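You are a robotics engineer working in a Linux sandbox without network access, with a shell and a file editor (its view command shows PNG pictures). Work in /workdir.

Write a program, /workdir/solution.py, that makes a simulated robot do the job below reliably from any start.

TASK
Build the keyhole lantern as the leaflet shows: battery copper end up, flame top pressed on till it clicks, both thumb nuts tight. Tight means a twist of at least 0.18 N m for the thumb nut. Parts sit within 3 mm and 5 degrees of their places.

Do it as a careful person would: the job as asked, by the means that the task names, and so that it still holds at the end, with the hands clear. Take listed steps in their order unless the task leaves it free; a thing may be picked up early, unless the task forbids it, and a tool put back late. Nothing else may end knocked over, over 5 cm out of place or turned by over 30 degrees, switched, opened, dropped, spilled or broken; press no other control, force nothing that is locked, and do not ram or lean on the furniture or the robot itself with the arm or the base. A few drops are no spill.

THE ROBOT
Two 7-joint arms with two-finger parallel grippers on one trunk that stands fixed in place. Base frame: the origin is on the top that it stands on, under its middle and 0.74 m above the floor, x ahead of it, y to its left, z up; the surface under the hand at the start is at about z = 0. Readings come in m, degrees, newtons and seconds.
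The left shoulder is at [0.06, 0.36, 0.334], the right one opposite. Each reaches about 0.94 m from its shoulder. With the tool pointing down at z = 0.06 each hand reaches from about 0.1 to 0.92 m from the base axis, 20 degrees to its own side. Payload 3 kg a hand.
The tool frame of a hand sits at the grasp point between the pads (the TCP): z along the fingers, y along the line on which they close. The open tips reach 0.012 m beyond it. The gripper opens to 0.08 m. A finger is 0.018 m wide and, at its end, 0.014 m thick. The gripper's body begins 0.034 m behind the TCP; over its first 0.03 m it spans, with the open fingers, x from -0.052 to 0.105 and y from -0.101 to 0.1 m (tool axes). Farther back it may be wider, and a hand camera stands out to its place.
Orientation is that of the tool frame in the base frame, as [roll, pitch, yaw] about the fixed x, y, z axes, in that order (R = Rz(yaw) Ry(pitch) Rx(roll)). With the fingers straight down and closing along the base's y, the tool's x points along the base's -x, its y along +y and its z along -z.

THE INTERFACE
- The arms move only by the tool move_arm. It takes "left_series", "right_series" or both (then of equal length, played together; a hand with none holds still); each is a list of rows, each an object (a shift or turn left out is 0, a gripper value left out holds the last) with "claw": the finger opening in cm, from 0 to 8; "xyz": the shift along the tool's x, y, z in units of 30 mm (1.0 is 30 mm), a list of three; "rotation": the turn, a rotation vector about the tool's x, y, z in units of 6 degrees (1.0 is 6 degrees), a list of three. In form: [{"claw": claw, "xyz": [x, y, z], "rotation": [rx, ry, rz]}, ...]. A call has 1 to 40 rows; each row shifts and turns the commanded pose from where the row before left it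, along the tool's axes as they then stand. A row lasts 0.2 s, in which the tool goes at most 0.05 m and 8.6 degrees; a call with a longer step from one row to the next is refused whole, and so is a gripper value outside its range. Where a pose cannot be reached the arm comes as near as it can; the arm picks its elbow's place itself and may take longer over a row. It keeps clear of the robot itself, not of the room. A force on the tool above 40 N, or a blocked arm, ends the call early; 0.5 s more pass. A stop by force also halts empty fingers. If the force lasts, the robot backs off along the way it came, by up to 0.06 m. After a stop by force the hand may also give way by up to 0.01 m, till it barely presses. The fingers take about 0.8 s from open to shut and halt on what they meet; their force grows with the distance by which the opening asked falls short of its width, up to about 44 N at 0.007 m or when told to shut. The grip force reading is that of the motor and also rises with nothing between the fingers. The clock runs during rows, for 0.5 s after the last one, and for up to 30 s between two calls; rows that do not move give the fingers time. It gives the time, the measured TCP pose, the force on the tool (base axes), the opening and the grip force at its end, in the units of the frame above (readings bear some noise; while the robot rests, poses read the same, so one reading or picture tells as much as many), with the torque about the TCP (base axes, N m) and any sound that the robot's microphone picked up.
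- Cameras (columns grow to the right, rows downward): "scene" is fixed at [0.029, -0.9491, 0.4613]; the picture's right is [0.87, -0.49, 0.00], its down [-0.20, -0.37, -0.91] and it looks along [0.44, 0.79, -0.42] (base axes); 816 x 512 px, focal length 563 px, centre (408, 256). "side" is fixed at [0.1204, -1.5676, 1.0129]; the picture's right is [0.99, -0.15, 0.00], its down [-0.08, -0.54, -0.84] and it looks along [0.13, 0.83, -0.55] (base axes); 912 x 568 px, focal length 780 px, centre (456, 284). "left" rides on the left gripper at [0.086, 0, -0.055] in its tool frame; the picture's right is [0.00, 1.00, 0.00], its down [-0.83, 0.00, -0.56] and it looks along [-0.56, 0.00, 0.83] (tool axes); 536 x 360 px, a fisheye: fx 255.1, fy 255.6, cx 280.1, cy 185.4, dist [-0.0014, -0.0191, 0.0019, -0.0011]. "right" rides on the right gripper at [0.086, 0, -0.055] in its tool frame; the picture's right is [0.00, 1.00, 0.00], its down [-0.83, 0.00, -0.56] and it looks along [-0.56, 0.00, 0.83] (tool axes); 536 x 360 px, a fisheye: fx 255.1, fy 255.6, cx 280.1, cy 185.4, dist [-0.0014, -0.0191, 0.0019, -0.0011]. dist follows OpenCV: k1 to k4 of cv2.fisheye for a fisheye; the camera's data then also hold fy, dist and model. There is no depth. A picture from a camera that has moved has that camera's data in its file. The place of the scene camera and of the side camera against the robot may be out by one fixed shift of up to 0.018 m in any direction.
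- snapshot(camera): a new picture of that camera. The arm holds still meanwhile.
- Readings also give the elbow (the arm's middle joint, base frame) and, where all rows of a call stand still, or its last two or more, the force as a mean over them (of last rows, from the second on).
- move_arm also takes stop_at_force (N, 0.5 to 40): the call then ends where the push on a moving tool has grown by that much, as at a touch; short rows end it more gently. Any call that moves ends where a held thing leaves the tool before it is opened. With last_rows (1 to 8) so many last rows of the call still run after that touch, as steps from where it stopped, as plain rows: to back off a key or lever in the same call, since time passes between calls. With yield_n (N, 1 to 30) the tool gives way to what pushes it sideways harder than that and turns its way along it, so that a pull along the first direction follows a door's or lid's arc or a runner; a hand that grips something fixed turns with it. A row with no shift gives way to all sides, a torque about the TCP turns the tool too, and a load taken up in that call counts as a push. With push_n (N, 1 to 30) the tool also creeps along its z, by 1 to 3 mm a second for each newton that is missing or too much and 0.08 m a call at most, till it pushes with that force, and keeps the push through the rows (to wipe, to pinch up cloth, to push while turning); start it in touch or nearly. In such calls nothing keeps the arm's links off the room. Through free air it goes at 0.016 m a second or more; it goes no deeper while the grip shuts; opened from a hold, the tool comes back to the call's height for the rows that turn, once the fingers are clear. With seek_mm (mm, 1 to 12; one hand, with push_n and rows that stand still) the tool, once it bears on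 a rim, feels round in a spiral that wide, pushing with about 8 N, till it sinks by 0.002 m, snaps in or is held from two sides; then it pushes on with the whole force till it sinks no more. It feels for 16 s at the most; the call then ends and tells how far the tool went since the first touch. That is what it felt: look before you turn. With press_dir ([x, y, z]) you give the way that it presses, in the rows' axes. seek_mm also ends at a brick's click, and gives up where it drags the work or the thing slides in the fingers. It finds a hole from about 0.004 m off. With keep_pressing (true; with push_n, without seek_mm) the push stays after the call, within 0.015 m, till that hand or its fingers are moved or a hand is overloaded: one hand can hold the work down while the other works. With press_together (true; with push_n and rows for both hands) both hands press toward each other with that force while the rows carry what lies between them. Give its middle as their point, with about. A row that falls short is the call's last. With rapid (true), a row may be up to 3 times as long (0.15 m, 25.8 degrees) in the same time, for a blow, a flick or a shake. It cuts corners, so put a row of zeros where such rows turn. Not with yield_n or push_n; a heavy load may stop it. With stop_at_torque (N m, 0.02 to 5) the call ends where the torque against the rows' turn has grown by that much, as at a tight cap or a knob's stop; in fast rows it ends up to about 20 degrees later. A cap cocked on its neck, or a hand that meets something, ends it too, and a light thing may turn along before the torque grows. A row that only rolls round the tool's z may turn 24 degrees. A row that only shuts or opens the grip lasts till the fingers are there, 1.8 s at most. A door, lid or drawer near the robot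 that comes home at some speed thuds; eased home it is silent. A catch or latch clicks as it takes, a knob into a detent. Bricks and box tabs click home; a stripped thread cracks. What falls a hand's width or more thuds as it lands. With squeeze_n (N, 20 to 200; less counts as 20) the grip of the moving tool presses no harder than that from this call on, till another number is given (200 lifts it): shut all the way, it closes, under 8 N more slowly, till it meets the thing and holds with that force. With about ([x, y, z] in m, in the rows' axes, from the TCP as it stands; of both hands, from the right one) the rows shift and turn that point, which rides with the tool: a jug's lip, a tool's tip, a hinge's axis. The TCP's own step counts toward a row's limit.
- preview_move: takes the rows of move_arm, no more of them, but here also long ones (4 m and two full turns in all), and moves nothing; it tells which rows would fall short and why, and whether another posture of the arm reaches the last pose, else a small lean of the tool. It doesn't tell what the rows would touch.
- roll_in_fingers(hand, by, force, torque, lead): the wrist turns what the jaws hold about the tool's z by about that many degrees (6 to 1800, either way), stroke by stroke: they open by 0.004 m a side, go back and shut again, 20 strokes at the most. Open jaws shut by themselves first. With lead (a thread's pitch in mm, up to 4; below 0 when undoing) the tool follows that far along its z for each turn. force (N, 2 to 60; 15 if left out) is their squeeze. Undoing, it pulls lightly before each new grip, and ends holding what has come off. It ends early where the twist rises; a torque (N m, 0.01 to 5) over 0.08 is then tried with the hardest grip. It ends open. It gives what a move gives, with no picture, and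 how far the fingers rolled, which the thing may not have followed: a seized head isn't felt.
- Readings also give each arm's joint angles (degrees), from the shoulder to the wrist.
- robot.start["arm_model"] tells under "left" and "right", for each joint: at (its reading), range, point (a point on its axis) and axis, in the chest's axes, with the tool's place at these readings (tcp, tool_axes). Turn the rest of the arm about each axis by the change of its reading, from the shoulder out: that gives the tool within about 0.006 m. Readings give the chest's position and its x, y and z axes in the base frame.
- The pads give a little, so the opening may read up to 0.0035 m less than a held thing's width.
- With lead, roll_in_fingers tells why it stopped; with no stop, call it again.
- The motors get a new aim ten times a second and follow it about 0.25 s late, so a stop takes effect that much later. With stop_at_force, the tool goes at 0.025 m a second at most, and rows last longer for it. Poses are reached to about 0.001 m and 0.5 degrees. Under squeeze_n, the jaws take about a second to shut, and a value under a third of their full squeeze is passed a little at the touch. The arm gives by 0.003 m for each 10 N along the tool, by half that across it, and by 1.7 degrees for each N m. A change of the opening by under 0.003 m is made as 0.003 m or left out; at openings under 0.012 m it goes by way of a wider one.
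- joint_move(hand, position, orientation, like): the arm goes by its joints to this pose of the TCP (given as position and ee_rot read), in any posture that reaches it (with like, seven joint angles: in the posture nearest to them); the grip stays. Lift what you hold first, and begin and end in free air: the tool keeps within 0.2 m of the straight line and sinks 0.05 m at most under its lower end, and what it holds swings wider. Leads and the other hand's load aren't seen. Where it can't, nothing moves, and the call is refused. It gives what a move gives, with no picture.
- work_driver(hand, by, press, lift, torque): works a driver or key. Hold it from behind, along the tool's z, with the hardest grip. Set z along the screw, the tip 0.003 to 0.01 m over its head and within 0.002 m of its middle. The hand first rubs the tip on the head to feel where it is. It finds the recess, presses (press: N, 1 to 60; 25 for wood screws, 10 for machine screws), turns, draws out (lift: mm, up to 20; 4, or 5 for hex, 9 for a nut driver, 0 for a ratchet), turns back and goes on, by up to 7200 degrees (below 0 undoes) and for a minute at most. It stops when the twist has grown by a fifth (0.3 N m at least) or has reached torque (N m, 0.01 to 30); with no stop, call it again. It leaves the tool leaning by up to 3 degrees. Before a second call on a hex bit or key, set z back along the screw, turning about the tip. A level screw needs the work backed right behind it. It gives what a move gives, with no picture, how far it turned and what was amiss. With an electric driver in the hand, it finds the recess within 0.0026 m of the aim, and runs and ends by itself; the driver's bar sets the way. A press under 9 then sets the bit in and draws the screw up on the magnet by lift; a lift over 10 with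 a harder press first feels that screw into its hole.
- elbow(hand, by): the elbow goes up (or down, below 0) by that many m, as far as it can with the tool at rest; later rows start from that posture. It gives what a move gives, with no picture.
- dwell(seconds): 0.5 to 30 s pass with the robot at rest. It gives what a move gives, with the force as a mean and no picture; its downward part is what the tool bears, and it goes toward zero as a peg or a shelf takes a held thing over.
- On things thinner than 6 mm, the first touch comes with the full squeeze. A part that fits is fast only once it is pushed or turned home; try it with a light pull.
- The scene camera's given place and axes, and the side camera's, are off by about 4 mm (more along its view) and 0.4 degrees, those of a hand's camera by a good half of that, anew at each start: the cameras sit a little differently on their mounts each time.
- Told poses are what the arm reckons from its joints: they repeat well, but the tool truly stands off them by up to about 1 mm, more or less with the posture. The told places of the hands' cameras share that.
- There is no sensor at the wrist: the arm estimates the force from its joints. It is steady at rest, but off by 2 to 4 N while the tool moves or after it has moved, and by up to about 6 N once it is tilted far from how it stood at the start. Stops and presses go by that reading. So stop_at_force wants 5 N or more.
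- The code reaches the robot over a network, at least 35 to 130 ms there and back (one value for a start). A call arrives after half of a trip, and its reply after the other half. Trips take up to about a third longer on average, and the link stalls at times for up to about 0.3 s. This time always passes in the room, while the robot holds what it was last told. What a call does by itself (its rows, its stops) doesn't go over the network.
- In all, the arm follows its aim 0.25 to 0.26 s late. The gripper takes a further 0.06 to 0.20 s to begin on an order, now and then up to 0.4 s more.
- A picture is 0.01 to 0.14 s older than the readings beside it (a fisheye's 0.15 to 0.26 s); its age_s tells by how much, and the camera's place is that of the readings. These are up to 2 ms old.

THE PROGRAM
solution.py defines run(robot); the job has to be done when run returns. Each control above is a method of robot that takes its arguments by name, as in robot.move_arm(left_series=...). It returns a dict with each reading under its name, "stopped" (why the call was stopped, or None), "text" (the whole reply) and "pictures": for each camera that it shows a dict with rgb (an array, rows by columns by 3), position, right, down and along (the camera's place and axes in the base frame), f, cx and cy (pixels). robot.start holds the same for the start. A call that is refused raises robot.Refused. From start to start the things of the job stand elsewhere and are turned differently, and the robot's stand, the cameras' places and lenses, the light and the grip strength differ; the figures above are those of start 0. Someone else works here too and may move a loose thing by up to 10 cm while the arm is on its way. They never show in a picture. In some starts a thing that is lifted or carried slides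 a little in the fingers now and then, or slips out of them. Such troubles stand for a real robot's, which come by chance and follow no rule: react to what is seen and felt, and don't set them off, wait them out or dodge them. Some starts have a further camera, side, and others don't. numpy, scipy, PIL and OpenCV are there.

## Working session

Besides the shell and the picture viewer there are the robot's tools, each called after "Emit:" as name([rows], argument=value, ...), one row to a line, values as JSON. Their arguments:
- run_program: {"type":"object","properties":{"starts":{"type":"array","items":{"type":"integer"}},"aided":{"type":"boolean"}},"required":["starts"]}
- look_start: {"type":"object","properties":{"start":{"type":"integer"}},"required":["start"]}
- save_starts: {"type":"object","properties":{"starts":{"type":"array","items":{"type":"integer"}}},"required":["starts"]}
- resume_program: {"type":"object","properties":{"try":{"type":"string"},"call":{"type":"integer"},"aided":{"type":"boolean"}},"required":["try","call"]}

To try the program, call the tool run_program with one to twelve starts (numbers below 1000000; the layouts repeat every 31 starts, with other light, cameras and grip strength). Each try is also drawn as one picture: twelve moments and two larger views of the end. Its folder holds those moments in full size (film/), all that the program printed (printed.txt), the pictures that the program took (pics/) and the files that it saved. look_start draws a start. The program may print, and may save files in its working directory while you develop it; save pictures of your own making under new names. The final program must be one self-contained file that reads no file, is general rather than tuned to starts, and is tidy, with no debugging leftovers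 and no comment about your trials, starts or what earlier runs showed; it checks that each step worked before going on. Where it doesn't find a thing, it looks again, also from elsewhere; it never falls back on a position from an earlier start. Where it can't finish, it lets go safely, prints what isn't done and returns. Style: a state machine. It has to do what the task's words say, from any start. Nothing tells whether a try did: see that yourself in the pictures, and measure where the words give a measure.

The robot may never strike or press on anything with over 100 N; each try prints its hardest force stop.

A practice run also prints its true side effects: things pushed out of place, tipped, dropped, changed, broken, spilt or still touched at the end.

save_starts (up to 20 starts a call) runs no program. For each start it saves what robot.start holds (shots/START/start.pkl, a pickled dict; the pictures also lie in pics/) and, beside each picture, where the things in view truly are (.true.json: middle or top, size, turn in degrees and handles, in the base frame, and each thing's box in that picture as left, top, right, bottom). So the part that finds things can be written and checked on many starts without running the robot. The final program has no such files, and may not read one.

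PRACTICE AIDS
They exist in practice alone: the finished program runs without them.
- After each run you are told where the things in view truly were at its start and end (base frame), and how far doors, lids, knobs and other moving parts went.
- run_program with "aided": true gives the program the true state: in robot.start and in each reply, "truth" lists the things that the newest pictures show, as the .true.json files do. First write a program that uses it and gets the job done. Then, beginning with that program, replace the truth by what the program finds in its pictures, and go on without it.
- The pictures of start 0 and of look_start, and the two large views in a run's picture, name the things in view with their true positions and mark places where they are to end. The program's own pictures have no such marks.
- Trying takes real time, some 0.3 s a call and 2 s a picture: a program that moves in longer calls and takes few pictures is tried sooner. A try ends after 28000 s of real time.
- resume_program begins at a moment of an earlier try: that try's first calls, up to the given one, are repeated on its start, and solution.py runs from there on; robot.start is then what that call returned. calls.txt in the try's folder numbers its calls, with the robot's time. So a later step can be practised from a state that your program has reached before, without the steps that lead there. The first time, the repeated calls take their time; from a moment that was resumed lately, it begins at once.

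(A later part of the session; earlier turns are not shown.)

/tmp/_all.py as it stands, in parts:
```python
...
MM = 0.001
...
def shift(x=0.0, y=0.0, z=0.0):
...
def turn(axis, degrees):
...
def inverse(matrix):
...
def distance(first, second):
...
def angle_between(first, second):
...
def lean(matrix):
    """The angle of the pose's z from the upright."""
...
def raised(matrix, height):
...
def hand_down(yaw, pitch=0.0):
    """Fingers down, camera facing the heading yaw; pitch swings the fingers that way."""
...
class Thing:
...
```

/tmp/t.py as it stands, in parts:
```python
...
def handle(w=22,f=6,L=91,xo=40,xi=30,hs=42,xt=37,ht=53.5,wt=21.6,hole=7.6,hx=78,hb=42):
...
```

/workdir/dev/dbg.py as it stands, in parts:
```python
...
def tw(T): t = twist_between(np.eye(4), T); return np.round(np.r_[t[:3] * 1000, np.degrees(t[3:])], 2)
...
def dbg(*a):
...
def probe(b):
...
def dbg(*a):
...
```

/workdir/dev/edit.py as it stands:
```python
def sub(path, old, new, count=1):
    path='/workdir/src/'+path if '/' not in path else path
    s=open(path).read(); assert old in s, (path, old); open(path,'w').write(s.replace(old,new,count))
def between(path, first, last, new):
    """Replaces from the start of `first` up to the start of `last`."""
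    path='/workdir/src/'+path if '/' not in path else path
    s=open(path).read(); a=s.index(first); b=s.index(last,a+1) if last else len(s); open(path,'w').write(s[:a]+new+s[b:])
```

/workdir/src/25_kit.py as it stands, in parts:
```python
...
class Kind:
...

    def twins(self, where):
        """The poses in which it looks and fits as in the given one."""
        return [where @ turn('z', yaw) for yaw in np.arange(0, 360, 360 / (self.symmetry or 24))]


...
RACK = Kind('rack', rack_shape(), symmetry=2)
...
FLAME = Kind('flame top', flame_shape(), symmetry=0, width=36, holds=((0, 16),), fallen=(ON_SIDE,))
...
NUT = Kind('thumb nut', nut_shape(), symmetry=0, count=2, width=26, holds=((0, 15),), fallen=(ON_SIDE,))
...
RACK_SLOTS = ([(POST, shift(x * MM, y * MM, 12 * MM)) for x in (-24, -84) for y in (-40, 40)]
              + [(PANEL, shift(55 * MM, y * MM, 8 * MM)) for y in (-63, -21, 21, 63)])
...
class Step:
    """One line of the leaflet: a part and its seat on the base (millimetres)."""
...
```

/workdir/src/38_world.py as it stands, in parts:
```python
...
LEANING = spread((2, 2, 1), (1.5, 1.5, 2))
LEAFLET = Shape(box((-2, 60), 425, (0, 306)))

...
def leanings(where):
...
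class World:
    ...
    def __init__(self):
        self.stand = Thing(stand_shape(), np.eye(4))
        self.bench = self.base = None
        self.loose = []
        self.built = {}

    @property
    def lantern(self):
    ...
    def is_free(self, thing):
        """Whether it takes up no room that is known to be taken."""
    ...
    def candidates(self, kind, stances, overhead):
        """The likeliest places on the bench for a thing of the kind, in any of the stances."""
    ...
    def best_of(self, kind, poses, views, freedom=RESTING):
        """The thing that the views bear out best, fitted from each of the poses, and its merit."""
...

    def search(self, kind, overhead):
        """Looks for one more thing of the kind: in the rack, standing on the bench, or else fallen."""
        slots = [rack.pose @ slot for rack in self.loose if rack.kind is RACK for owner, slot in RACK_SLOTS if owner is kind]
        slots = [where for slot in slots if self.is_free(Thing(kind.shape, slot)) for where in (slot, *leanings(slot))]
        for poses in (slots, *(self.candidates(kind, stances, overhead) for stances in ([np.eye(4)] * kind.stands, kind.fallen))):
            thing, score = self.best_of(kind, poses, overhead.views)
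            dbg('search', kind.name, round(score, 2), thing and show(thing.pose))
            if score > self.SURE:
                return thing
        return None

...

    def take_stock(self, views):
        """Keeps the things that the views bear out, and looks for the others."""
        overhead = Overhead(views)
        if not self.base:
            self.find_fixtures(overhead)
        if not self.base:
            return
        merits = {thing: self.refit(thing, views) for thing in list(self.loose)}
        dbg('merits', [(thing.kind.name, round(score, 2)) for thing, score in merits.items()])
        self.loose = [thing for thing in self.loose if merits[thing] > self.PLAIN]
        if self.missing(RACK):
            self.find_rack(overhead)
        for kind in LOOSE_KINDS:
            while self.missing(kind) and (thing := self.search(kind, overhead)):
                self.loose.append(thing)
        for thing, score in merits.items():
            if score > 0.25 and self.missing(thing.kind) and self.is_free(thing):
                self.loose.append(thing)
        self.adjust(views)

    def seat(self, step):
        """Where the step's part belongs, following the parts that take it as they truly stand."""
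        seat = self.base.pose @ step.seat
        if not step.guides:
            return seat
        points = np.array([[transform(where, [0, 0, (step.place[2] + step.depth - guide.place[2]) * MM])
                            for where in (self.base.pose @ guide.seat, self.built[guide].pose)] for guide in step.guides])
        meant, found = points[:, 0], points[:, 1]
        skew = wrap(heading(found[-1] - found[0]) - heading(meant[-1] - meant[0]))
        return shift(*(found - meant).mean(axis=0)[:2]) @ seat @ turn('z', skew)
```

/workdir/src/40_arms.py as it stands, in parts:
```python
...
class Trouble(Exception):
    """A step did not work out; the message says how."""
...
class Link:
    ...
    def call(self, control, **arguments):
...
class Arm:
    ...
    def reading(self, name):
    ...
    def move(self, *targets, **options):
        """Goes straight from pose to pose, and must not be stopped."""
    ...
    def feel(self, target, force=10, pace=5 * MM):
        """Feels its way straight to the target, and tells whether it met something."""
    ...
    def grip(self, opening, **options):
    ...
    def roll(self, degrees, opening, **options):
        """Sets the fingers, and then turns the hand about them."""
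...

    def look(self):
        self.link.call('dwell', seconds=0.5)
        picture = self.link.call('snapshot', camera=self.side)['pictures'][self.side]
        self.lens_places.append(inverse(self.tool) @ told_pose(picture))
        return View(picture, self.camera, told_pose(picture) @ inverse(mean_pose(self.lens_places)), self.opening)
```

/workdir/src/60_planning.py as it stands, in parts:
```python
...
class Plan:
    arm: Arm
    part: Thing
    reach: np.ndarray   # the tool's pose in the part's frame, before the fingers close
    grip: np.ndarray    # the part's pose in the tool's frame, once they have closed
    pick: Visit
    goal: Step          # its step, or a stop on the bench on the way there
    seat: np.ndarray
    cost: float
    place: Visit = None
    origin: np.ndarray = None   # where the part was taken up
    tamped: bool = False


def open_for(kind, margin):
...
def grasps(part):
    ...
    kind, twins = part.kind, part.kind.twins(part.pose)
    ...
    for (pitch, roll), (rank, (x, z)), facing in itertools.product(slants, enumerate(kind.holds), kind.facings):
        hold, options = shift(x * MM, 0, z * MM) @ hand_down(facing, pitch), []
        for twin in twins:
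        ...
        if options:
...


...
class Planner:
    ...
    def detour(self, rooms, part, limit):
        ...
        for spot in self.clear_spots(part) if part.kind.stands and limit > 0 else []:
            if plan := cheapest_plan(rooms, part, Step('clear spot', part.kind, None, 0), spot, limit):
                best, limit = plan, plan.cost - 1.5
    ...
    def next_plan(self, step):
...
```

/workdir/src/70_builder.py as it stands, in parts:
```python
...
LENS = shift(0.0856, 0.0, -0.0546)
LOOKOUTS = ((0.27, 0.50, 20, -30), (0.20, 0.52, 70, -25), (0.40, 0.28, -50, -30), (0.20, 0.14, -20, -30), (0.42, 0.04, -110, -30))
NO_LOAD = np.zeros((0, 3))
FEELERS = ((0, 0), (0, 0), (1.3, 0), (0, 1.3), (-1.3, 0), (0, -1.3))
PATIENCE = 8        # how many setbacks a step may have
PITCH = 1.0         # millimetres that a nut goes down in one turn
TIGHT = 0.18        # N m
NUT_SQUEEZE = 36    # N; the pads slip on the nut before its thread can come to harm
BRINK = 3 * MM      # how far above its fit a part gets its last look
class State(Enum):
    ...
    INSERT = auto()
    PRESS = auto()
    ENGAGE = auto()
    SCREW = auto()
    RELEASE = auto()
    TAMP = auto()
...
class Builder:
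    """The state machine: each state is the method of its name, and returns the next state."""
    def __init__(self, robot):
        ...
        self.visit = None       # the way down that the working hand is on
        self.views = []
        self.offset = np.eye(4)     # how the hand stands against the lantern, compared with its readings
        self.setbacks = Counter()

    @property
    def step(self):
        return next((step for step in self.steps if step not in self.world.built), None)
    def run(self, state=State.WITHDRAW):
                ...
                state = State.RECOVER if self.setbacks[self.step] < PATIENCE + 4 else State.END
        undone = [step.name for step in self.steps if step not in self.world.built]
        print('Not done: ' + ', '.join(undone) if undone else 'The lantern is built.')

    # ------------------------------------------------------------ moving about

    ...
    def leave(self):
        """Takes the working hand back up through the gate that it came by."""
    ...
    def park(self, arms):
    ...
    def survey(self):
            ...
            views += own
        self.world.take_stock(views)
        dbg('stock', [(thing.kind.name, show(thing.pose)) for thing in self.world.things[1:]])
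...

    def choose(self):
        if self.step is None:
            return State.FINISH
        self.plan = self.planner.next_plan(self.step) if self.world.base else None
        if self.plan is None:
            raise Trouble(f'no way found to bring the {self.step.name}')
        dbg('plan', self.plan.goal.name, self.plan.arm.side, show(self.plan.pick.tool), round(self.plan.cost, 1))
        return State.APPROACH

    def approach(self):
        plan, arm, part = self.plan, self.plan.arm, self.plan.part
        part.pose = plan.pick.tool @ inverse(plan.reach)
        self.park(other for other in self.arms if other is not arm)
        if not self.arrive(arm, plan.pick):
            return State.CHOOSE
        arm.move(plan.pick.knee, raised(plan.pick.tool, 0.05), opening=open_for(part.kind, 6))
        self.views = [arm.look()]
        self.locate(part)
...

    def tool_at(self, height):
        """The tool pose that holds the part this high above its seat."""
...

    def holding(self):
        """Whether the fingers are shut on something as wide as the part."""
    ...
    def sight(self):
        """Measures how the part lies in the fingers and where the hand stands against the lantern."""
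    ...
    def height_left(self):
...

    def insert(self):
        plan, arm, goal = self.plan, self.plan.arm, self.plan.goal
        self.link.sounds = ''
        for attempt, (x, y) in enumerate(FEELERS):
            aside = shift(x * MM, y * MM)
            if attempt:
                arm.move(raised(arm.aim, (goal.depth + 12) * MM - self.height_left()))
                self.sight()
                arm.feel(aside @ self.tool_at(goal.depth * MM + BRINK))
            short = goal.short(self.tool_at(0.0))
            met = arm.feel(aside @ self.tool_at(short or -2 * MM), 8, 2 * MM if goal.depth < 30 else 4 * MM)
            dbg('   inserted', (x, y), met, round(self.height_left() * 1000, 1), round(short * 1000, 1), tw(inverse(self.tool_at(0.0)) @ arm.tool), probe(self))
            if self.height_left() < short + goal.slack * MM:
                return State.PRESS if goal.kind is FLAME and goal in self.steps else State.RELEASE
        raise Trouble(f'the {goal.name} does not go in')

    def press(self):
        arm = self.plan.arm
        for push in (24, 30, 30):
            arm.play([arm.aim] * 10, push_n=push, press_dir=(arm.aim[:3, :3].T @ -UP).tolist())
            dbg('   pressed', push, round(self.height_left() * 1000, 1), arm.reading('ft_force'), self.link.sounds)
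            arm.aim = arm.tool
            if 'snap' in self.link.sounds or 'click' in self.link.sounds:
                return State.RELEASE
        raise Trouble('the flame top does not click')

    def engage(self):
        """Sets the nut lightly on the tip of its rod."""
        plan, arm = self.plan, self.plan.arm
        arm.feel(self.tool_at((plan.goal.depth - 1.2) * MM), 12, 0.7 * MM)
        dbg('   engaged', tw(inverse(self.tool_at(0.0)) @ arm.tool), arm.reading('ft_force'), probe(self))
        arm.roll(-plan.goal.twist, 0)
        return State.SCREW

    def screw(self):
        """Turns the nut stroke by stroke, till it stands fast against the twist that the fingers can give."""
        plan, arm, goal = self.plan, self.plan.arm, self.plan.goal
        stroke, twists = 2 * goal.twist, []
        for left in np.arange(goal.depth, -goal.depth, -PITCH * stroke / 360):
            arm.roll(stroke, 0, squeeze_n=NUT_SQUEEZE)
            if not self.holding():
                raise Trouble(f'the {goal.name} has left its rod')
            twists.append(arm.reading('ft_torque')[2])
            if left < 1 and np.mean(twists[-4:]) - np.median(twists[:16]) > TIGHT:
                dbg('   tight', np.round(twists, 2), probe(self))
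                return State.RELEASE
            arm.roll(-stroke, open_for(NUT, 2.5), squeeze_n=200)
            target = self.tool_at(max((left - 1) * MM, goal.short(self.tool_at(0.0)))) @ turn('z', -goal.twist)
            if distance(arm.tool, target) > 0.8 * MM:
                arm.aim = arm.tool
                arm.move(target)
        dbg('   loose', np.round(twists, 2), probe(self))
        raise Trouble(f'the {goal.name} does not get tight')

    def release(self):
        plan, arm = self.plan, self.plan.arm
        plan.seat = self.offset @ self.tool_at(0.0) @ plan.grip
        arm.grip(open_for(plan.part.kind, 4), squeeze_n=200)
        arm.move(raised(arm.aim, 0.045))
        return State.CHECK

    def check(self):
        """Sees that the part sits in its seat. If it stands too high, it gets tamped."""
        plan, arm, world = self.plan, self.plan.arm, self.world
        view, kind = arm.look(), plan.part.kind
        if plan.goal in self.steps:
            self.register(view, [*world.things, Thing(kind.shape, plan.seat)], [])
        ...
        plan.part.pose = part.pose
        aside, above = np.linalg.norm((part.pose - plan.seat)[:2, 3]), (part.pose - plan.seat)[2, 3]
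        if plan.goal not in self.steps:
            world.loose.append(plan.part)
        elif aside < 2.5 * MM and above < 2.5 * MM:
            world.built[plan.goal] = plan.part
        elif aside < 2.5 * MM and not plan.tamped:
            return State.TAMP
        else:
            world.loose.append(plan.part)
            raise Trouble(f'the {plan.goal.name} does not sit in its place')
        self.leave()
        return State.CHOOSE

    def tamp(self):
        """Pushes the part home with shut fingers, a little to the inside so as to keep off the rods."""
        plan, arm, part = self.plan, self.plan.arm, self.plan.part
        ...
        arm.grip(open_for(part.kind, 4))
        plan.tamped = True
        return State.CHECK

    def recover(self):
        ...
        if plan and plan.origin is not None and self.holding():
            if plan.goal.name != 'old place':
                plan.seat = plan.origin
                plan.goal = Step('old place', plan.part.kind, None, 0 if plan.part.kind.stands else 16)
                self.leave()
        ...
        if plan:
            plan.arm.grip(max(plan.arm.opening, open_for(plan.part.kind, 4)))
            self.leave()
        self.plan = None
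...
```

```bash
cd /workdir
cat src/35_search.py; sed -n 1,400p src/30_vision.py
```

```text
# ---------------------------------------------------------------- finding things anywhere on the bench

class Overhead:
    """The views laid over level planes, where an edge or a colour adds up only at its true height."""

    CELL, STEP, DIRECTIONS = 2.5 * MM, 4 * MM, 12

    def __init__(self, views):
        self.views = views
        self.xs, self.ys = np.arange(-32, 288) * self.CELL, np.arange(-288, 288) * self.CELL
        self.edges = {}

    def blend(self, level, measure):
        """The mean over the views of a measure of their pixels at one height; views from straight above count most."""
        coarse = [axis.reshape(-1, 4).mean(axis=1) for axis in (self.xs, self.ys)]
        points = np.stack(np.meshgrid(*coarse, indexing='ij'), axis=-1)
        points = np.dstack([points, np.full(points.shape[:2], level * self.STEP)])
        total, weights = 0, 1e-3
        for view in self.views:
            weight = view.sees(points, []) * np.maximum(unit(view.pose[:3, 3] - points)[..., 2], 0) ** 4
            weight, pixels = (cv2.resize(array.astype(np.float32), None, fx=4, fy=4) for array in (weight, view.project(points)))
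            total, weights = total + weight * measure(view, pixels), weights + weight
        return total / weights

    @staticmethod
    def doubled_slopes(view, pixels):
        """Each cell's edge as a complex number: twice the angle across it, and its plainness up to 1."""
        flat = view.sample(view.smooth, pixels)
        along_x, along_y = (cv2.Scharr(flat, -1, dy, 1 - dy, scale=1 / 32) for dy in (0, 1))
        doubled = np.square(along_x + 1j * along_y).sum(axis=2)
        return doubled / (np.abs(doubled) + (2 * view.grain + 0.03 * flat[..., 0]) ** 2)

    def response(self, level, cue):
        """How well each cell shows a colour, given by name, or an edge, given by the number of its direction."""
        if isinstance(cue, str):
            return self.blend(level, lambda view, pixels: likeness(view.tints(pixels), cue))
        if level not in self.edges:
            self.edges[level] = self.blend(level, self.doubled_slopes)
        along = -np.exp(-2j * np.pi * cue / self.DIRECTIONS)
        return cv2.dilate(np.maximum((self.edges[level] * along).real, 0).astype(np.float32), np.ones((2, 2), np.uint8))

    @staticmethod
    def top_view(thing):
        """A few of the level edges, and of the coloured points, that show from straight above."""
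        eye = np.array([0.001, 0.002, 50.0])
        outline = thing.shape.outline(transform(inverse(thing.pose), eye))
        points, tangents = transform(thing.pose, outline[:, :3]), outline[:, 3:] @ thing.pose[:3, :3].T
        shown = ~thing.hides(eye, points + UP * MM, 0.1 * MM) | ~thing.hides(eye, points + 4 * UP * MM, 0.1 * MM)
        shown &= (np.abs(tangents[:, 2]) < 0.8) & (points[:, 2] < 0.16)
        edges = list(zip(points[shown], np.arctan2(tangents[shown, 1], tangents[shown, 0])))
        local, names = thing.shape.paint
        points = transform(thing.pose, local)
        shown = ~thing.hides(eye, points + UP * MM, 0.1 * MM)
        colours = list(zip(points[shown], names[shown].tolist()))
        return [[cues[i] for i in np.unique(np.linspace(0, len(cues), count, endpoint=False).astype(int))] if cues else []
                for cues, count in ((edges, 70), (colours, 25))]

    def places(self, thing, yaws, count, allowed):
        """The likeliest poses of a thing that rests as it does now, but shifted from the origin and turned."""
        edges, colours = self.top_view(thing)
        responses = {}

        def mean(cues, spin):
            total = np.zeros((len(self.xs), len(self.ys)), np.float32)
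            for point, cue in cues:
                if not isinstance(cue, str):
                    cue = round((cue + np.radians(heading(spin[:3, 0]))) / np.pi * self.DIRECTIONS) % self.DIRECTIONS
                key = round(point[2] / self.STEP), cue
                if key not in responses:
                    responses[key] = self.response(*key)
                offsets = np.round(transform(spin, point)[:2] / self.CELL).astype(int)
                here, there = (tuple(slice(max(n, 0), min(n, 0) or None) for n in sign * offsets) for sign in (-1, 1))
                total[here] += responses[key][there]
            return total / len(cues) if cues else 1.0

        best, best_yaw = np.zeros((2, len(self.xs), len(self.ys)), np.float32)
        for yaw in yaws:
            score = mean(edges, turn('z', yaw)) * mean(colours, turn('z', yaw))
            best_yaw[score > best] = yaw
            best = np.maximum(best, score)
        peaks = np.argwhere((best == ndimage.maximum_filter(best, 9)) & (best > 0.02))
        peaks = sorted(peaks, key=lambda peak: -best[tuple(peak)])
        poses = (shift(self.xs[row], self.ys[column]) @ turn('z', best_yaw[row, column]) @ thing.pose for row, column in peaks)
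        return list(itertools.islice(filter(allowed, poses), count))


# ---------------------------------------------------------------- pictures

# Each colour as log(red / green), log(blue / green) and log(green), against the bench top: means, then spreads.
COLOURS = {
    'amber': ((0.58, -0.65, -0.2), (0.2, 0.45, 0.7)),
    'black': ((0.05, -0.03, -1.0), (0.1, 0.1, 0.4)),
    'brass': ((0.29, -0.6, 0.1), (0.08, 0.28, 0.7)),
    'copper': ((0.45, -0.35, -0.1), (0.14, 0.25, 0.7)),
    'dark wood': ((0.45, -0.24, -0.7), (0.09, 0.1, 0.5)),
    'grey wood': ((0.28, -0.15, -0.2), (0.05, 0.07, 0.55)),
    'pale wood': ((0.28, -0.24, 0.1), (0.055, 0.1, 0.6)),
    'red': ((0.71, 0.0, -0.3), (0.15, 0.08, 0.5)),
    'red wood': ((0.41, -0.1, -0.15), (0.08, 0.07, 0.45)),
    'steel': ((0.12, 0.12, 0.45), (0.045, 0.065, 0.6)),
    'tan wood': ((0.35, -0.23, 0.1), (0.065, 0.08, 0.5)),
    'wax': ((0.16, -0.04, 0.3), (0.05, 0.07, 0.6)),
}


def tint(rgb):
    red, green, blue = np.moveaxis(np.log(np.maximum(rgb, 0) + 4), -1, 0)
    return np.stack([red - green, blue - green, green], axis=-1)


def likeness(tints, colour):
    mean, deviation = np.array(COLOURS[colour], np.float32)
    return 1 / (1 + (np.square((tints - mean) / deviation).sum(axis=-1) / 6) ** 3)


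def told_pose(picture):
    axes = np.array([picture['right'], picture['down'], picture['along']], float).T
    return pose(picture['position'], Rotation.from_matrix(axes).as_matrix())


class Camera:
    """What is learnt of a camera: where it truly sits against its told place, and how it shows the bench top."""

    def __init__(self):
        self.mount = np.eye(4)
        self.bench_tint = np.zeros(3, np.float32)

    def align(self, views):
        """Finds the mount from where the pictures show the fingers."""
        found = []
        for offset in itertools.product((-2, 0, 2), (-2, 0, 2), (-4, 0, 4)):
            self.mount = np.eye(4)
            unknown = Unknown(self, 'mount', MOUNTING)
            unknown.move(np.array([*offset, 0, 0, 0]) * MM)
            fit([], views, [], [unknown], (6, 3, 2), fingers=True)
            found.append((sum(edge_support(view.hand, [view], []) for view in views), self.mount))
        self.mount = max(found, key=lambda pair: pair[0])[1]

    def balance(self, views):
        spots = np.array(list(itertools.product(np.arange(0.1, 0.5, 0.01), np.arange(-0.5, 0.5, 0.01), [0.0])))
        tints = np.vstack([tint(view.sample(view.rgb, view.project(spots[view.sees(spots, [])]))) for view in views])
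        self.bench_tint = np.median(tints[tints[:, 0] < np.percentile(tints[:, 0], 50)], axis=0)


class View:
    """One picture, with what is needed to find edges and colours in it."""

    def __init__(self, picture, camera, tool=None, opening=OPEN):
        self.told = told_pose(picture)
        self.camera = camera
        self.tool = tool
        self.hand = None if tool is None else Thing(jaws_shape(round(opening, 4)), tool)
        self.drift = np.eye(4)
        self.focal = np.array([picture['f'], picture.get('fy', picture['f'])])
        self.centre = np.array([picture['cx'], picture['cy']])
        self.lens = np.array(picture['dist']) if picture.get('model') == 'fisheye' else None
        self.rgb = np.asarray(picture['rgb'], np.float32)
        mixing = np.array([[0.35, 0.45, 0.2], [0.8, -0.8, 0.0], [0.25, 0.25, -0.5]], np.float32)
        self.smooth = cv2.GaussianBlur(self.rgb @ mixing.T, (0, 0), 0.7)
        self.slopes = [cv2.Scharr(self.smooth, -1, dx, 1 - dx, scale=1 / 32) for dx in (1, 0)]
        self.light = cv2.GaussianBlur(self.smooth[..., 0], (0, 0), 2.0)
        self.grain = float(np.median(np.linalg.norm(self.slopes[0], axis=2)[self.light > 15]))

    @property
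    def pose(self):
        return self.told @ self.camera.mount @ self.drift

    def project(self, points):
        local = transform(inverse(self.pose), points)
        if self.lens is None:
            return local[..., :2] / np.maximum(local[..., 2:], 1e-6) * self.focal + self.centre
        radius = np.hypot(local[..., 0], local[..., 1]) + 1e-12
        angle = np.arctan2(radius, local[..., 2])
        bent = angle * np.polyval([*self.lens[::-1], 1.0], np.minimum(angle, 1.5) ** 2)
        return local[..., :2] * (bent / radius)[..., None] * self.focal + self.centre

    def inside(self, pixels, border=4):
        height, width = self.light.shape
        within = np.all((pixels > border) & (pixels < [width - border, height - border]), axis=-1)
        if self.lens is not None:
            within &= np.linalg.norm((pixels - self.centre) / self.focal, axis=-1) < LENS_CIRCLE
        return within

    def sees(self, points, things, own=None):
        """Which of the points lie in the picture and are hidden neither by the things nor by the hand."""
        eye = self.pose[:3, 3]
        seen = self.inside(self.project(points))
        for thing in [*things, self.hand]:
            if thing is not None and seen.any():
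                grown = -0.25 * MM if thing is own else 1.0 * MM if thing is self.hand else 0.0
                seen[seen] = ~thing.hides(eye, points[seen], grown)
        return seen

    @staticmethod
    def sample(image, pixels, how=cv2.INTER_LINEAR):
        flat = pixels.reshape(-1, 2).astype(np.float32)
        padded = np.pad(flat, ((0, -len(flat) % 512), (0, 0))).reshape(-1, 512, 2)
        values = cv2.remap(image, padded, None, how, borderMode=cv2.BORDER_REPLICATE)
        return values.reshape(-1, *image.shape[2:])[:len(flat)].reshape(*pixels.shape[:-1], *image.shape[2:])

    def contrast(self, pixels, normals):
        """How plainly an edge runs through the pixels, square to the normals; 1 is just plain."""
        across, down = (self.sample(slope, pixels, cv2.INTER_CUBIC) for slope in self.slopes)
        step = np.linalg.norm(across * normals[..., :1] + down * normals[..., 1:], axis=-1)
        slant = np.linalg.norm(down * normals[..., :1] - across * normals[..., 1:], axis=-1)
        return np.sqrt(np.maximum(step ** 2 - slant ** 2, 0))

    def tints(self, pixels):
        return tint(self.sample(self.rgb, pixels)) - self.camera.bench_tint

    def plain(self, pixels):
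        return 1.5 * self.grain + 0.015 * self.sample(self.light, pixels)


# ---------------------------------------------------------------- fitting shapes to edges

class Trace:
    """The edges of one thing in one view, each with the picture's edges that lie near it."""

    def __init__(self, thing, view, scene, reach):
        self.thing, self.view = thing, view
        eye = view.pose[:3, 3]
        outline = thing.shape.outline(transform(inverse(thing.pose), eye))
        points = transform(thing.pose, outline[:, :3])
        tangents = outline[:, 3:] @ thing.pose[:3, :3].T
        others = [other for other in scene if other is not thing]
        self.shown = view.sees(points, [thing, *others], own=thing)
        self.shown &= np.abs((unit(points - eye) * tangents).sum(axis=1)) < 0.975
        self.local = outline[self.shown, :3]
        if not len(self):
            return
        self.pixels = view.project(points[self.shown])
        along = unit(view.project(points[self.shown] + MM * tangents[self.shown]) - self.pixels)
        self.normals = along[:, ::-1] * [1, -1]
        steps = np.arange(-reach - 1, reach + 1.1, 0.5)
        line = self.pixels[:, None] + steps[None, :, None] * self.normals[:, None]
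        profile = np.mean([view.contrast(line + side * along[:, None], self.normals[:, None])
                           for side in (-1, 0, 1)], axis=0) / view.plain(self.pixels)[:, None]
        before, peak, after = profile[:, :-2], profile[:, 1:-1], profile[:, 2:]
        bend = np.minimum(before - 2 * peak + after, -1e-6)
        self.places = steps[1:-1] + np.clip(0.25 * (before - after) / bend, -0.25, 0.25)
        self.strengths = np.where((peak >= before) & (peak > after) & (peak > 0.7), peak, 0)

    def __len__(self):
        return len(self.local)

    def misses(self, width):
        """Each point's distance in pixels from its likeliest edge, and the trust that edge earns."""
        points = transform(self.thing.pose, self.local)
        moved = ((self.view.project(points) - self.pixels) * self.normals).sum(axis=1)
        apart = self.places - moved[:, None]
        best = np.argmax(self.strengths ** 0.7 * np.exp(-0.5 * (apart / width) ** 2), axis=1)
        rows = np.arange(len(best))
        strength = self.strengths[rows, best] ** 2
        return apart[rows, best], strength / (strength + 2.0)

    def leverage(self, frame):
        """Pixels that each point moves across its edge for a twist of the thing in the given frame."""
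        points = transform(self.thing.pose, self.local)
        here = self.view.project(points)
        slope = np.stack([((self.view.project(points + 1e-5 * axis) - here) * self.normals).sum(axis=1) / 1e-5
                          for axis in frame[:3, :3].T], axis=1)
        return np.hstack([slope, np.cross(transform(inverse(frame), points), slope)])


def spread(millimetres, degrees):
    """How far a pose may be off: along and about its three axes."""
    return np.concatenate([np.ones(3) * millimetres * MM, np.radians(np.ones(3) * degrees)])


MOUNTING = spread((1.2, 1.2, 2.4), 0.25)


@dataclass
class Unknown:
    """A pose to be fitted: an attribute of its owner, free by `spread` in the axes of `frame`."""
    owner: object
    attribute: str
    spread: np.ndarray
    frame: np.ndarray = field(default_factory=lambda: np.eye(4))

    def __post_init__(self):
        self.start = getattr(self.owner, self.attribute).copy()
        self.twist = np.zeros(6)

    def move(self, step):
        self.twist = self.twist + step
        setattr(self.owner, self.attribute, nudged(self.start @ self.frame, self.twist) @ inverse(self.frame))

    def leverage(self, trace):
        if self.owner is trace.thing:
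            return trace.leverage(trace.thing.pose @ self.frame)
        if self.owner is trace.view or self.owner is trace.view.camera:
            return -trace.leverage(trace.view.pose)
        return np.zeros((len(trace), 6))


def fit(things, views, scene, unknowns, reaches=(6, 3, 2), fingers=False):
    """Moves the unknowns till the edges of the things, and of the fingers if asked, lie on the pictures' edges."""
    stiffness = np.concatenate([unknown.spread for unknown in unknowns]) ** -2
    for reach in reaches:
        traces = [trace for view in views for thing in [*things, *[view.hand] * fingers]
                  if len(trace := Trace(thing, view, scene, reach))]
        if not traces:
            return
        levers = np.vstack([np.hstack([unknown.leverage(trace) for unknown in unknowns]) for trace in traces])
        for width in reach * np.array([0.8, 0.6, 0.45, 0.4]):
            misses, trust = np.hstack([trace.misses(width) for trace in traces])
            weights = trust / (1 + (misses / (0.6 * width)) ** 2) ** 2
            twists = np.concatenate([unknown.twist for unknown in unknowns])
            step = np.linalg.solve(levers.T @ (levers * weights[:, None]) + np.diag(stiffness),
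                                   levers.T @ (weights * misses) - stiffness * twists)
            for unknown, part in zip(unknowns, step.reshape(-1, 6)):
                unknown.move(part)


def edge_support(thing, views, scene):
    """The share of the thing's edges in view that the pictures bear out; less where little of it is in view."""
    traces = [trace for view in views if len(trace := Trace(thing, view, scene, 2))]
    if not traces:
        return 0.0
    misses, trust = np.hstack([trace.misses(1.0) for trace in traces])
    enough = min(0.15 * len(views), 0.8) * len(thing.shape.edges)
    return float(np.sum(trust * np.exp(-0.5 * (misses / 0.8) ** 2)) / max(len(trust), enough))


def grip_support(part, view, scene):
    """Like edge_support, with each edge counting by how far it would move if the part slid between the pads."""
    trace = Trace(part, view, scene, 2)
    if not len(trace):
        return 0.0
    misses, trust = trace.misses(1.0)
    weights = np.linalg.norm(trace.leverage(view.tool)[:, [0, 2, 4]] * [1, 1, 20], axis=1)
    return float(np.average(trust * np.exp(-0.5 * misses ** 2), weights=weights))


def seen_grip(shape, grip, view, scene):
    """How a held part lies in the fingers: as it did, unless the view plainly shows it slid down or swivelled."""
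    pads = view.tool[:3, 1]
    frame = pose(view.tool[:3, 3], unit(np.array([np.cross(pads, UP), pads, UP - pads * pads[2]])).T)
    hold = inverse(frame) @ view.tool @ grip
    sliding = [(0, spread((0.1, 0.03, 2), 0.03), 0.08)]
    swivelling = [(tilt, spread((0.3, 0.03, 2), (0.03, 1, 0.03)), 0.2) for tilt in (0, -3, 3, -6, 6, -10, 10)]
    found = [(grip_support(Thing(shape, view.tool @ grip), view, scene), grip)]
    for down, (tilt, freedom, doubt) in itertools.product(range(-3, 19, 3), sliding + swivelling):
        part = Thing(shape, frame @ shift(z=-down * MM) @ turn('y', tilt) @ hold)
        fit([part], [view], scene, [Unknown(part, 'pose', freedom, inverse(hold))], (5, 3, 2))
        change = np.abs(twist_between(frame, part.pose @ inverse(hold))) / spread((25, 25, 200), 100)
        found.append((grip_support(part, view, scene) - doubt - change.sum(), inverse(view.tool) @ part.pose))
    dbg('   held', round(found[0][0], 2), *[f'{s:.2f} {tw(inverse(frame) @ view.tool @ g @ inverse(hold))[::2]}' for s, g in sorted(found[1:], key=lambda p: -p[0])[:1]])
    return max(found, key=lambda pair: pair[0])[1]


def colour_support(thing, views, scene):
    """How well the pictures show the thing's colours where they should be."""
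    local, names = thing.shape.paint
    points, scores = transform(thing.pose, local), []
    seen = [view.sees(points, [thing, *(other for other in scene if other is not thing)], own=thing) for view in views]
    for name in set(names):
        tints = np.vstack([view.tints(view.project(points[shown & (names == name)]))
                           for view, shown in zip(views, seen) if (shown & (names == name)).any()] or [np.zeros((0, 3))])
        if len(tints):
            scores.append(likeness(tints, name).mean())
    return float(np.mean(scores)) if scores else 0.0
```

```bash
cd /workdir && cat > /tmp/e.py <<'EOF'
exec(open('dev/edit.py').read())
B='70_builder.py'
between(B, "FEELERS =", "PATIENCE =", "SIDESTEPS = ((0, 0, 0), (0.05, -0.06, 35), (-0.03, 0.06, -35))      # how the lookouts move when a part is not found\nFEELERS = ((0, 0), (1.3, 0), (0, 1.3), (-1.3, 0), (0, -1.3))       # millimetres to the side at which a fit is tried again\n")
sub(B, "TIGHT = 0.18        # N m\n", "TIGHT = 0.2         # N m; a little over what the leaflet asks for\n")
sub(B, "    PRESS = auto()\n    ENGAGE = auto()\n    SCREW = auto()\n", "    RETRY = auto()\n    PRESS = auto()\n    ENGAGE = auto()\n    SCREW = auto()\n    TIGHTEN = auto()\n")
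sub(B, "        self.setbacks = Counter()\n", "        self.fastened = set()       # the steps whose parts have clicked or are tight\n        self.setbacks = Counter()\n        self.vain_surveys = 0\n")
between(B, "        undone = [", "    # ------------------------------------------------------------ moving", '''        undone = [step.name for step in self.steps if step not in self.world.built or self.is_slack(step)]
        print('Not done: ' + ', '.join(undone) if undone else 'The lantern is built.')

    def is_slack(self, step):
        return step.kind in (FLAME, NUT) and step not in self.fastened

''')
sub(B, '''        views = []
        for arm in self.arms:
            self.park(other for other in self.arms if other is not arm)
            tools = np.array([shift(x, y * arm.outward, 0.41) @ hand_down(yaw * arm.outward, pitch) @ inverse(LENS)
                              for x, y, yaw, pitch in LOOKOUTS])
''', '''        views, lookouts = [], np.add(LOOKOUTS, [*SIDESTEPS[self.vain_surveys % len(SIDESTEPS)], 0])
        for arm in self.arms:
            self.park(other for other in self.arms if other is not arm)
            tools = np.array([shift(x, y * arm.outward, 0.41) @ hand_down(yaw * arm.outward, pitch) @ inverse(LENS)
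                              for x, y, yaw, pitch in lookouts])
''')
sub(B, "self.world.take_stock(views)", "self.world.take_stock(views, self.step)")
between(B, "    def choose(self):", "        dbg('plan'", '''    def choose(self):
        step, world = self.step, self.world
        if step is None or self.setbacks[step] >= PATIENCE:
            return State.FINISH
        for part in world.loose:
            if world.sits(part, step) and not self.is_slack(step):
                world.loose.remove(part)
                world.built[step] = part
                return State.CHOOSE
        self.plan = self.planner.next_plan(step) if world.base else None
        if self.plan is None:
            self.vain_surveys += 1
            for arm in self.arms:
                arm.barred.clear()
            raise Trouble(f'no way found to bring the {step.name}')
        self.vain_surveys = 0
''')
between(B, "    def tool_at(", "    def holding(", '''    def tool_at(self, height, yaw=0.0):
        """The tool pose that holds the part this high above its seat, and turned by the yaw."""
        plan = self.plan
        seat = self.world.seat(plan.goal) if plan.goal in self.steps else plan.seat
        twin = min(plan.part.kind.twins(seat), key=lambda twin: angle_between(twin, plan.place.tool @ plan.grip))
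        return inverse(self.offset) @ raised(twin, height) @ turn('z', yaw) @ inverse(plan.grip)

''')
between(B, "    def insert(self):", "    def press(", '''    def insert(self):
        arm, goal = self.plan.arm, self.plan.goal
        self.link.sounds = ''
        short = goal.short(self.tool_at(0.0))
        arm.feel(self.tool_at(short or -2 * MM), 8, 2 * MM if goal.depth < 30 else 4 * MM)
        dbg('   inserted', self.plan.misses, round(self.height_left() * 1000, 1), round(short * 1000, 1), tw(inverse(self.tool_at(0.0)) @ arm.tool), probe(self))
        if self.height_left() > short + goal.slack * MM:
            return State.RETRY
        return State.PRESS if goal.kind is FLAME and goal in self.steps else State.RELEASE

    def retry(self):
        """Lifts a part that has missed its fit, sights it anew and tries a little to one side."""
        plan, arm, depth = self.plan, self.plan.arm, self.plan.goal.depth * MM
        if plan.misses == len(FEELERS):
            raise Trouble(f'the {plan.goal.name} does not go in')
        arm.move(raised(arm.aim, depth + 4 * BRINK - self.height_left()), self.tool_at(depth + 4 * BRINK))
        self.sight()
        self.offset = self.offset @ shift(*np.multiply(FEELERS[plan.misses], MM))
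        plan.misses += 1
        arm.feel(self.tool_at(depth + BRINK))
        return State.ENGAGE if plan.goal.twist else State.INSERT

''')
sub(B, """'click' in self.link.sounds:
""", """'click' in self.link.sounds:
                self.fastened.add(self.plan.goal)
""")
between(B, "    def engage(self):", "    def release(", '''    def engage(self):
        """Sets the nut on its rod, turns it back and then on. A light pull tells whether the thread has taken."""
        plan, arm, goal = self.plan, self.plan.arm, self.plan.goal
        height = (goal.depth - 1.2) * MM
        if arm.feel(self.tool_at(height), 12, 0.7 * MM):
            height = self.height_left()
        dbg('   set on', tw(inverse(self.tool_at(0.0)) @ arm.tool), arm.reading('ft_force'), probe(self))
        yaws = [*np.linspace(0, goal.twist, 9)[1:], *np.linspace(goal.twist, -goal.twist, 17)[1:]]
        arm.move(*(self.tool_at(height, yaw) for yaw in yaws))
        fast = arm.feel(raised(arm.aim, 6 * MM), 7, 0.5 * MM)
        dbg('   pulled', fast, tw(inverse(self.tool_at(0.0)) @ arm.tool), arm.reading('ft_force'), probe(self))
        if not fast:
            return State.RETRY
        arm.move(self.tool_at(height, -goal.twist))
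        arm.grip(open_for(NUT, 2.5))
        plan.grip, plan.origin, plan.misses, plan.thread = inverse(NUT.hold(*NUT.holds[0])), None, 0, goal.depth
        return State.SCREW

    def surround(self, roll):
        """Puts the open fingers round the nut on its rod, rolled by so many degrees."""
        plan, arm = self.plan, self.plan.arm
        target = self.tool_at(max((plan.thread - 1) * MM, plan.goal.short(self.tool_at(0.0))), -roll)
        if distance(arm.tool, target) > 0.8 * MM or angle_between(arm.tool, target) > 2:
            arm.aim = arm.tool
            arm.move(target, opening=open_for(NUT, 2.5))

    def screw(self):
        """Runs the nut down what is left of its thread, in strokes short enough to keep off the handle."""
        plan, arm, goal = self.plan, self.plan.arm, self.plan.goal
        stroke = 2 * goal.twist
        while plan.thread > 0:
            self.surround(-goal.twist)
            arm.roll(stroke, 0, squeeze_n=NUT_SQUEEZE)
            if not self.holding():
                raise Trouble(f'the {goal.name} has left its rod')
            arm.roll(-stroke, open_for(NUT, 2.5), squeeze_n=200)
            plan.thread -= PITCH * stroke / 360
        return State.TIGHTEN

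    def tighten(self):
        """Tries the nut with the twist that it has to bear. If it gives, it gets another turn."""
        plan, arm = self.plan, self.plan.arm
        self.surround(-25)
        if arm.wrench(50, TIGHT, PITCH):
            self.fastened.add(plan.goal)
        elif plan.misses < plan.goal.depth / PITCH:
            plan.thread, plan.misses = PITCH, plan.misses + 1
            return State.SCREW
        dbg('   tight', plan.goal in self.fastened, plan.misses, probe(self))
        return State.RELEASE

''')
between(B, "        aside, above = np.linalg", "    def tamp(", '''        aside, above = np.linalg.norm((part.pose - plan.seat)[:2, 3]), (part.pose - plan.seat)[2, 3]
        if plan.goal not in self.steps:
            world.loose.append(plan.part)
        elif max(aside, above) < SNUG:
            world.built[plan.goal] = plan.part
        elif aside < SNUG and not plan.mended:
            plan.mended, plan.thread = True, min(above / MM, plan.goal.depth)
            return State.SCREW if plan.goal.twist else State.TAMP
        else:
            world.loose.append(plan.part)
            raise Trouble(f'the {plan.goal.name} does not sit in its place')
        self.leave()
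        return State.SURVEY if plan.returning else State.CHOOSE

''')
sub(B, "If it stands too high, it gets tamped.", "If it stands too high, it gets tamped or screwed down once more.")
sub(B, "        plan.tamped = True\n", "")
sub(B, '''            if plan.goal.name != 'old place':
                plan.seat = plan.origin
                plan.goal = Step('old place',''', '''            if not plan.returning:
                plan.seat, plan.misses, plan.returning = plan.origin, 0, True
                plan.goal = Step(plan.part.kind.name,''')
sub(B, "open_for(plan.part.kind, 4)))\n            self.leave()", "open_for(plan.part.kind, 4)), squeeze_n=200)\n            self.leave()")
P='60_planning.py'
sub(P, "    tamped: bool = False\n", "    misses: int = 0             # how often it has not gone in, or not got tight\n    thread: float = 0.0         # millimetres that it has yet to be screwed down\n    mended: bool = False        # whether it has had a second go at its seat\n    returning: bool = False     # whether it is on its way back to its origin\n")
sub(P, "shift(x * MM, 0, z * MM) @ hand_down(facing, pitch), []", "kind.hold(x, z, facing, pitch), []")
sub(P, "Step('clear spot', part.kind", "Step(part.kind.name, part.kind")
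sub('25_kit.py', "    def twins(self, where):", '''    @staticmethod
    def hold(x, z, facing=0, pitch=0):
        """The tool's pose at a grasp point, in the thing's frame."""
        return shift(x * MM, 0, z * MM) @ hand_down(facing, pitch)

    def twins(self, where):''')
sub('40_arms.py', "    def look(self):", '''    def wrench(self, degrees, torque, pitch):
        """Turns what lies between the fingers, and tells whether it stood fast against the torque."""
        reply = self.link.call('roll_in_fingers', hand=self.side, by=degrees, force=20, torque=torque, lead=pitch)
        self.aim = self.tool
        return 'torque asked' in (reply['stopped'] or '')

    def look(self):''')
W='38_world.py'
sub(W, "LEAFLET = Shape", "SNUG = 2.5 * MM     # how near its seat a part has to be seen\nLEAFLET = Shape")
between(W, "    def search(self", "            thing, score = self.best_of(kind, poses, overhead.views)", '''    def search(self, kind, overhead, step):
        """Looks for one more thing of the kind: in the rack, at the step's seat, standing on the bench, or else fallen."""
        slots = [rack.pose @ slot for rack in self.loose if rack.kind is RACK for owner, slot in RACK_SLOTS if owner is kind]
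        slots = [where for slot in slots if self.is_free(Thing(kind.shape, slot)) for where in (slot, *leanings(slot))]
        if step in self.tried and step.kind is kind:
            slots += [raised(self.seat(step), up * MM) for up in np.arange(0, step.depth + 4, 3)]
        for poses in (slots, *(self.candidates(kind, stances, overhead) for stances in ([np.eye(4)] * kind.stands, kind.fallen))):
''')
sub(W, "        self.built = {}\n", "        self.built = {}\n        self.tried = set()      # the steps whose parts have been brought to their seats\n")
sub(W, "def take_stock(self, views):", "def take_stock(self, views, step):")
sub(W, "self.search(kind, overhead))", "self.search(kind, overhead, step))")
sub(W, "    def seat(self, step):", '''    def sits(self, part, step):
        """Whether the part is where the step wants it."""
        seats = step.kind.twins(self.seat(step))
        return part.kind is step.kind and distance(part.pose, seats[0]) < SNUG and any(
            lean(part.pose) < 3 and angle_between(part.pose, seat) < 8 for seat in seats)

    def seat(self, step):''')
sub(B, "        self.offset = np.eye(4)\n        return State.ALIGN", "        self.offset = np.eye(4)\n        self.world.tried.add(plan.goal)\n        return State.ALIGN")
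EOF
python3 /tmp/e.py && grep -n "take_stock" dev/*.py && sed -i 's/take_stock(views)/take_stock(views, None)/; s/take_stock(\([a-z_]*([^)]*)\))/take_stock(\1, None)/' dev/t_stock.py dev/t_plan.py && cat > dev/x_nuts.py <<'EOF'
def run(robot):
    b = Builder(robot); b.steps[:] = b.steps[-2:]
    engage = Builder.engage; errs = [3.2, 0, -1.7] + [0] * 50
    def off(self):
        e = errs.pop(0); dbg('   error', e)
        self.offset = shift(*self.plan.arm.aim[:3, 0] * e * MM) @ self.offset
        self.plan.arm.move(self.tool_at(10 * MM)); return engage(self)
    Builder.engage = off
    b.run()
EOF
bash build.sh dev/x_nuts.py
```

```text
dev/t_plan.py:13:        V,cl,cr=survey_views(glob.glob(f'runs/00[78]_start{s}')[-1]); W=World(); W.take_stock(V)
dev/t_stock.py:7:    t0=time.time(); W=World(); W.take_stock(V)
```

Emit:
run_program(starts=[3,7], aided=true)

```text
start 3: the program ran to its end; ended at 851 s after 614 calls; force stops 6, the hardest at 85 N; side effects: none; picture: runs/031_start3/film.png
truly, at the start (base frame, m): grooved post middle [0.502, 0.475, 0.084], turned -109.0 degrees; lantern panel middle [0.434, 0.351, 0.072], turned -109.0 degrees; grooved post middle [0.577, 0.449, 0.084], turned -109.0 degrees; lantern panel middle [0.474, 0.338, 0.072], turned -109.0 degrees; grooved post middle [0.482, 0.418, 0.084], turned -109.0 degrees; lantern panel middle [0.513, 0.324, 0.072], turned -109.0 degrees; grooved post middle [0.557, 0.392, 0.084], turned -109.0 degrees; lantern panel middle [0.553, 0.31, 0.072], turned -109.0 degrees; candle dish middle [0.198, -0.032, 0.008], turned -20.0 degrees; candle body middle [0.082, -0.153, 0.021], turned -150.0 degrees; battery middle [0.245, -0.214, 0.025], turned -159.0 degrees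; amber tube middle [0.123, -0.245, 0.049], turned 26.0 degrees; lantern roof middle [0.377, -0.102, 0.015], turned -114.0 degrees; lantern handle middle [0.252, 0.179, 0.027], turned 76.0 degrees; flame top middle [0.472, 0.042, 0.02], turned 64.0 degrees; thumb nut middle [0.164, 0.094, 0.009], turned -153.0 degrees
truly, at the end (base frame, m): grooved post middle [0.502, 0.475, 0.084], turned -109.0 degrees; lantern panel middle [0.434, 0.351, 0.072], turned -109.0 degrees; grooved post middle [0.577, 0.449, 0.084], turned -109.0 degrees; lantern panel middle [0.474, 0.338, 0.072], turned -109.0 degrees; grooved post middle [0.482, 0.418, 0.084], turned -109.0 degrees; lantern panel middle [0.513, 0.324, 0.072], turned -109.0 degrees; grooved post middle [0.557, 0.392, 0.084], turned -109.0 degrees; lantern panel middle [0.553, 0.31, 0.072], turned -109.0 degrees; candle dish middle [0.198, -0.032, 0.008], turned -20.0 degrees; candle body middle [0.082, -0.153, 0.021], turned -150.0 degrees; battery middle [0.245, -0.214, 0.025], turned -159.0 degrees; amber tube middle [0.123, -0.245, 0.049], turned 26.0 degrees; lantern roof middle [0.347, -0.079, 0.015], turned -112.0 degrees; lantern handle middle [0.245, 0.178, 0.027], turned 77.0 degrees; flame top middle [0.493, 0.025, 0.02], turned 72.0 degrees; thumb nut middle [0.453, -0.36, 0.186], turned -2.0 degrees
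retry: the thumb nut 1 does not go in
align: stopped in row 5 (right hand): the held thing left the tool; the commanded pose is now the measured one
align: stopped in row 6 (right hand): the force on the tool passed its limit at 85 N (the readings are from after the stop); the commanded pose is now the measured one
align: stopped in row 5 (right hand): the force on the tool passed its limit at 68 N (the readings are from after the stop); the commanded pose is now the measured one
align: stopped in row 6 (right hand): the force on the tool passed its limit at 76 N (the readings are from after the stop); the commanded pose is now the measured one
align: stopped in row 6 (right hand): the force on the tool passed its limit at 60 N (the readings are from after the stop); the commanded pose is now the measured one
approach: the thumb nut is not where it was
align: stopped in row 6 (right hand): the force on the tool passed its limit at 66 N (the readings are from after the stop); the commanded pose is now the measured one
Not done: thumb nut 1, thumb nut 2

start 7: the program ran to its end; ended at 616 s after 368 calls; force stops 0; side effects: none; picture: runs/031_start7/film.png
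truly, at the start (base frame, m): grooved post middle [0.437, 0.512, 0.084], turned -98.0 degrees; lantern panel middle [0.395, 0.378, 0.072], turned -98.0 degrees; grooved post middle [0.516, 0.501, 0.084], turned -98.0 degrees; lantern panel middle [0.436, 0.372, 0.072], turned -98.0 degrees; grooved post middle [0.429, 0.453, 0.084], turned -98.0 degrees; lantern panel middle [0.478, 0.366, 0.072], turned -98.0 degrees; grooved post middle [0.508, 0.442, 0.084], turned -98.0 degrees; lantern panel middle [0.52, 0.36, 0.072], turned -98.0 degrees; candle dish middle [0.178, 0.039, 0.008], turned 168.0 degrees; candle body middle [0.221, -0.254, 0.021], turned -97.0 degrees; battery middle [0.46, -0.207, 0.025], turned 158.0 degrees; amber tube middle [0.287, -0.028, 0.049], turned -102.0 degrees; lantern roof middle [0.456, -0.073, 0.015], turned -96.0 degrees; lantern handle middle [0.491, 0.165, 0.027], turned -121.0 degrees; flame top middle [0.108, -0.034, 0.02], turned 176.0 degrees; thumb nut middle [0.3, -0.158, 0.009], turned -149.0 degrees
truly, at the end (base frame, m): grooved post middle [0.437, 0.512, 0.084], turned -98.0 degrees; lantern panel middle [0.395, 0.378, 0.072], turned -98.0 degrees; grooved post middle [0.516, 0.501, 0.084], turned -98.0 degrees; lantern panel middle [0.436, 0.372, 0.072], turned -98.0 degrees; grooved post middle [0.429, 0.453, 0.084], turned -98.0 degrees; lantern panel middle [0.478, 0.366, 0.072], turned -98.0 degrees; grooved post middle [0.508, 0.442, 0.084], turned -98.0 degrees; lantern panel middle [0.52, 0.36, 0.072], turned -98.0 degrees; candle dish middle [0.178, 0.039, 0.008], turned 168.0 degrees; candle body middle [0.221, -0.254, 0.021], turned -97.0 degrees; battery middle [0.46, -0.207, 0.025], turned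 158.0 degrees; amber tube middle [0.254, -0.161, 0.026], turned 41.0 degrees; lantern roof middle [0.456, -0.073, 0.015], turned -96.0 degrees; lantern handle middle [0.491, 0.165, 0.027], turned -121.0 degrees; flame top middle [0.108, -0.034, 0.02], turned 176.0 degrees; thumb nut middle [0.304, -0.163, 0.234], turned 149.0 degrees
retry: the thumb nut 1 does not go in
align: stopped in row 4 (left hand): the held thing left the tool; the commanded pose is now the measured one
choose: no way found to bring the thumb nut 1
choose: no way found to bring the thumb nut 1
choose: no way found to bring the thumb nut 1
choose: no way found to bring the thumb nut 1
choose: no way found to bring the thumb nut 1
choose: no way found to bring the thumb nut 1
Not done: thumb nut 1, thumb nut 2
```

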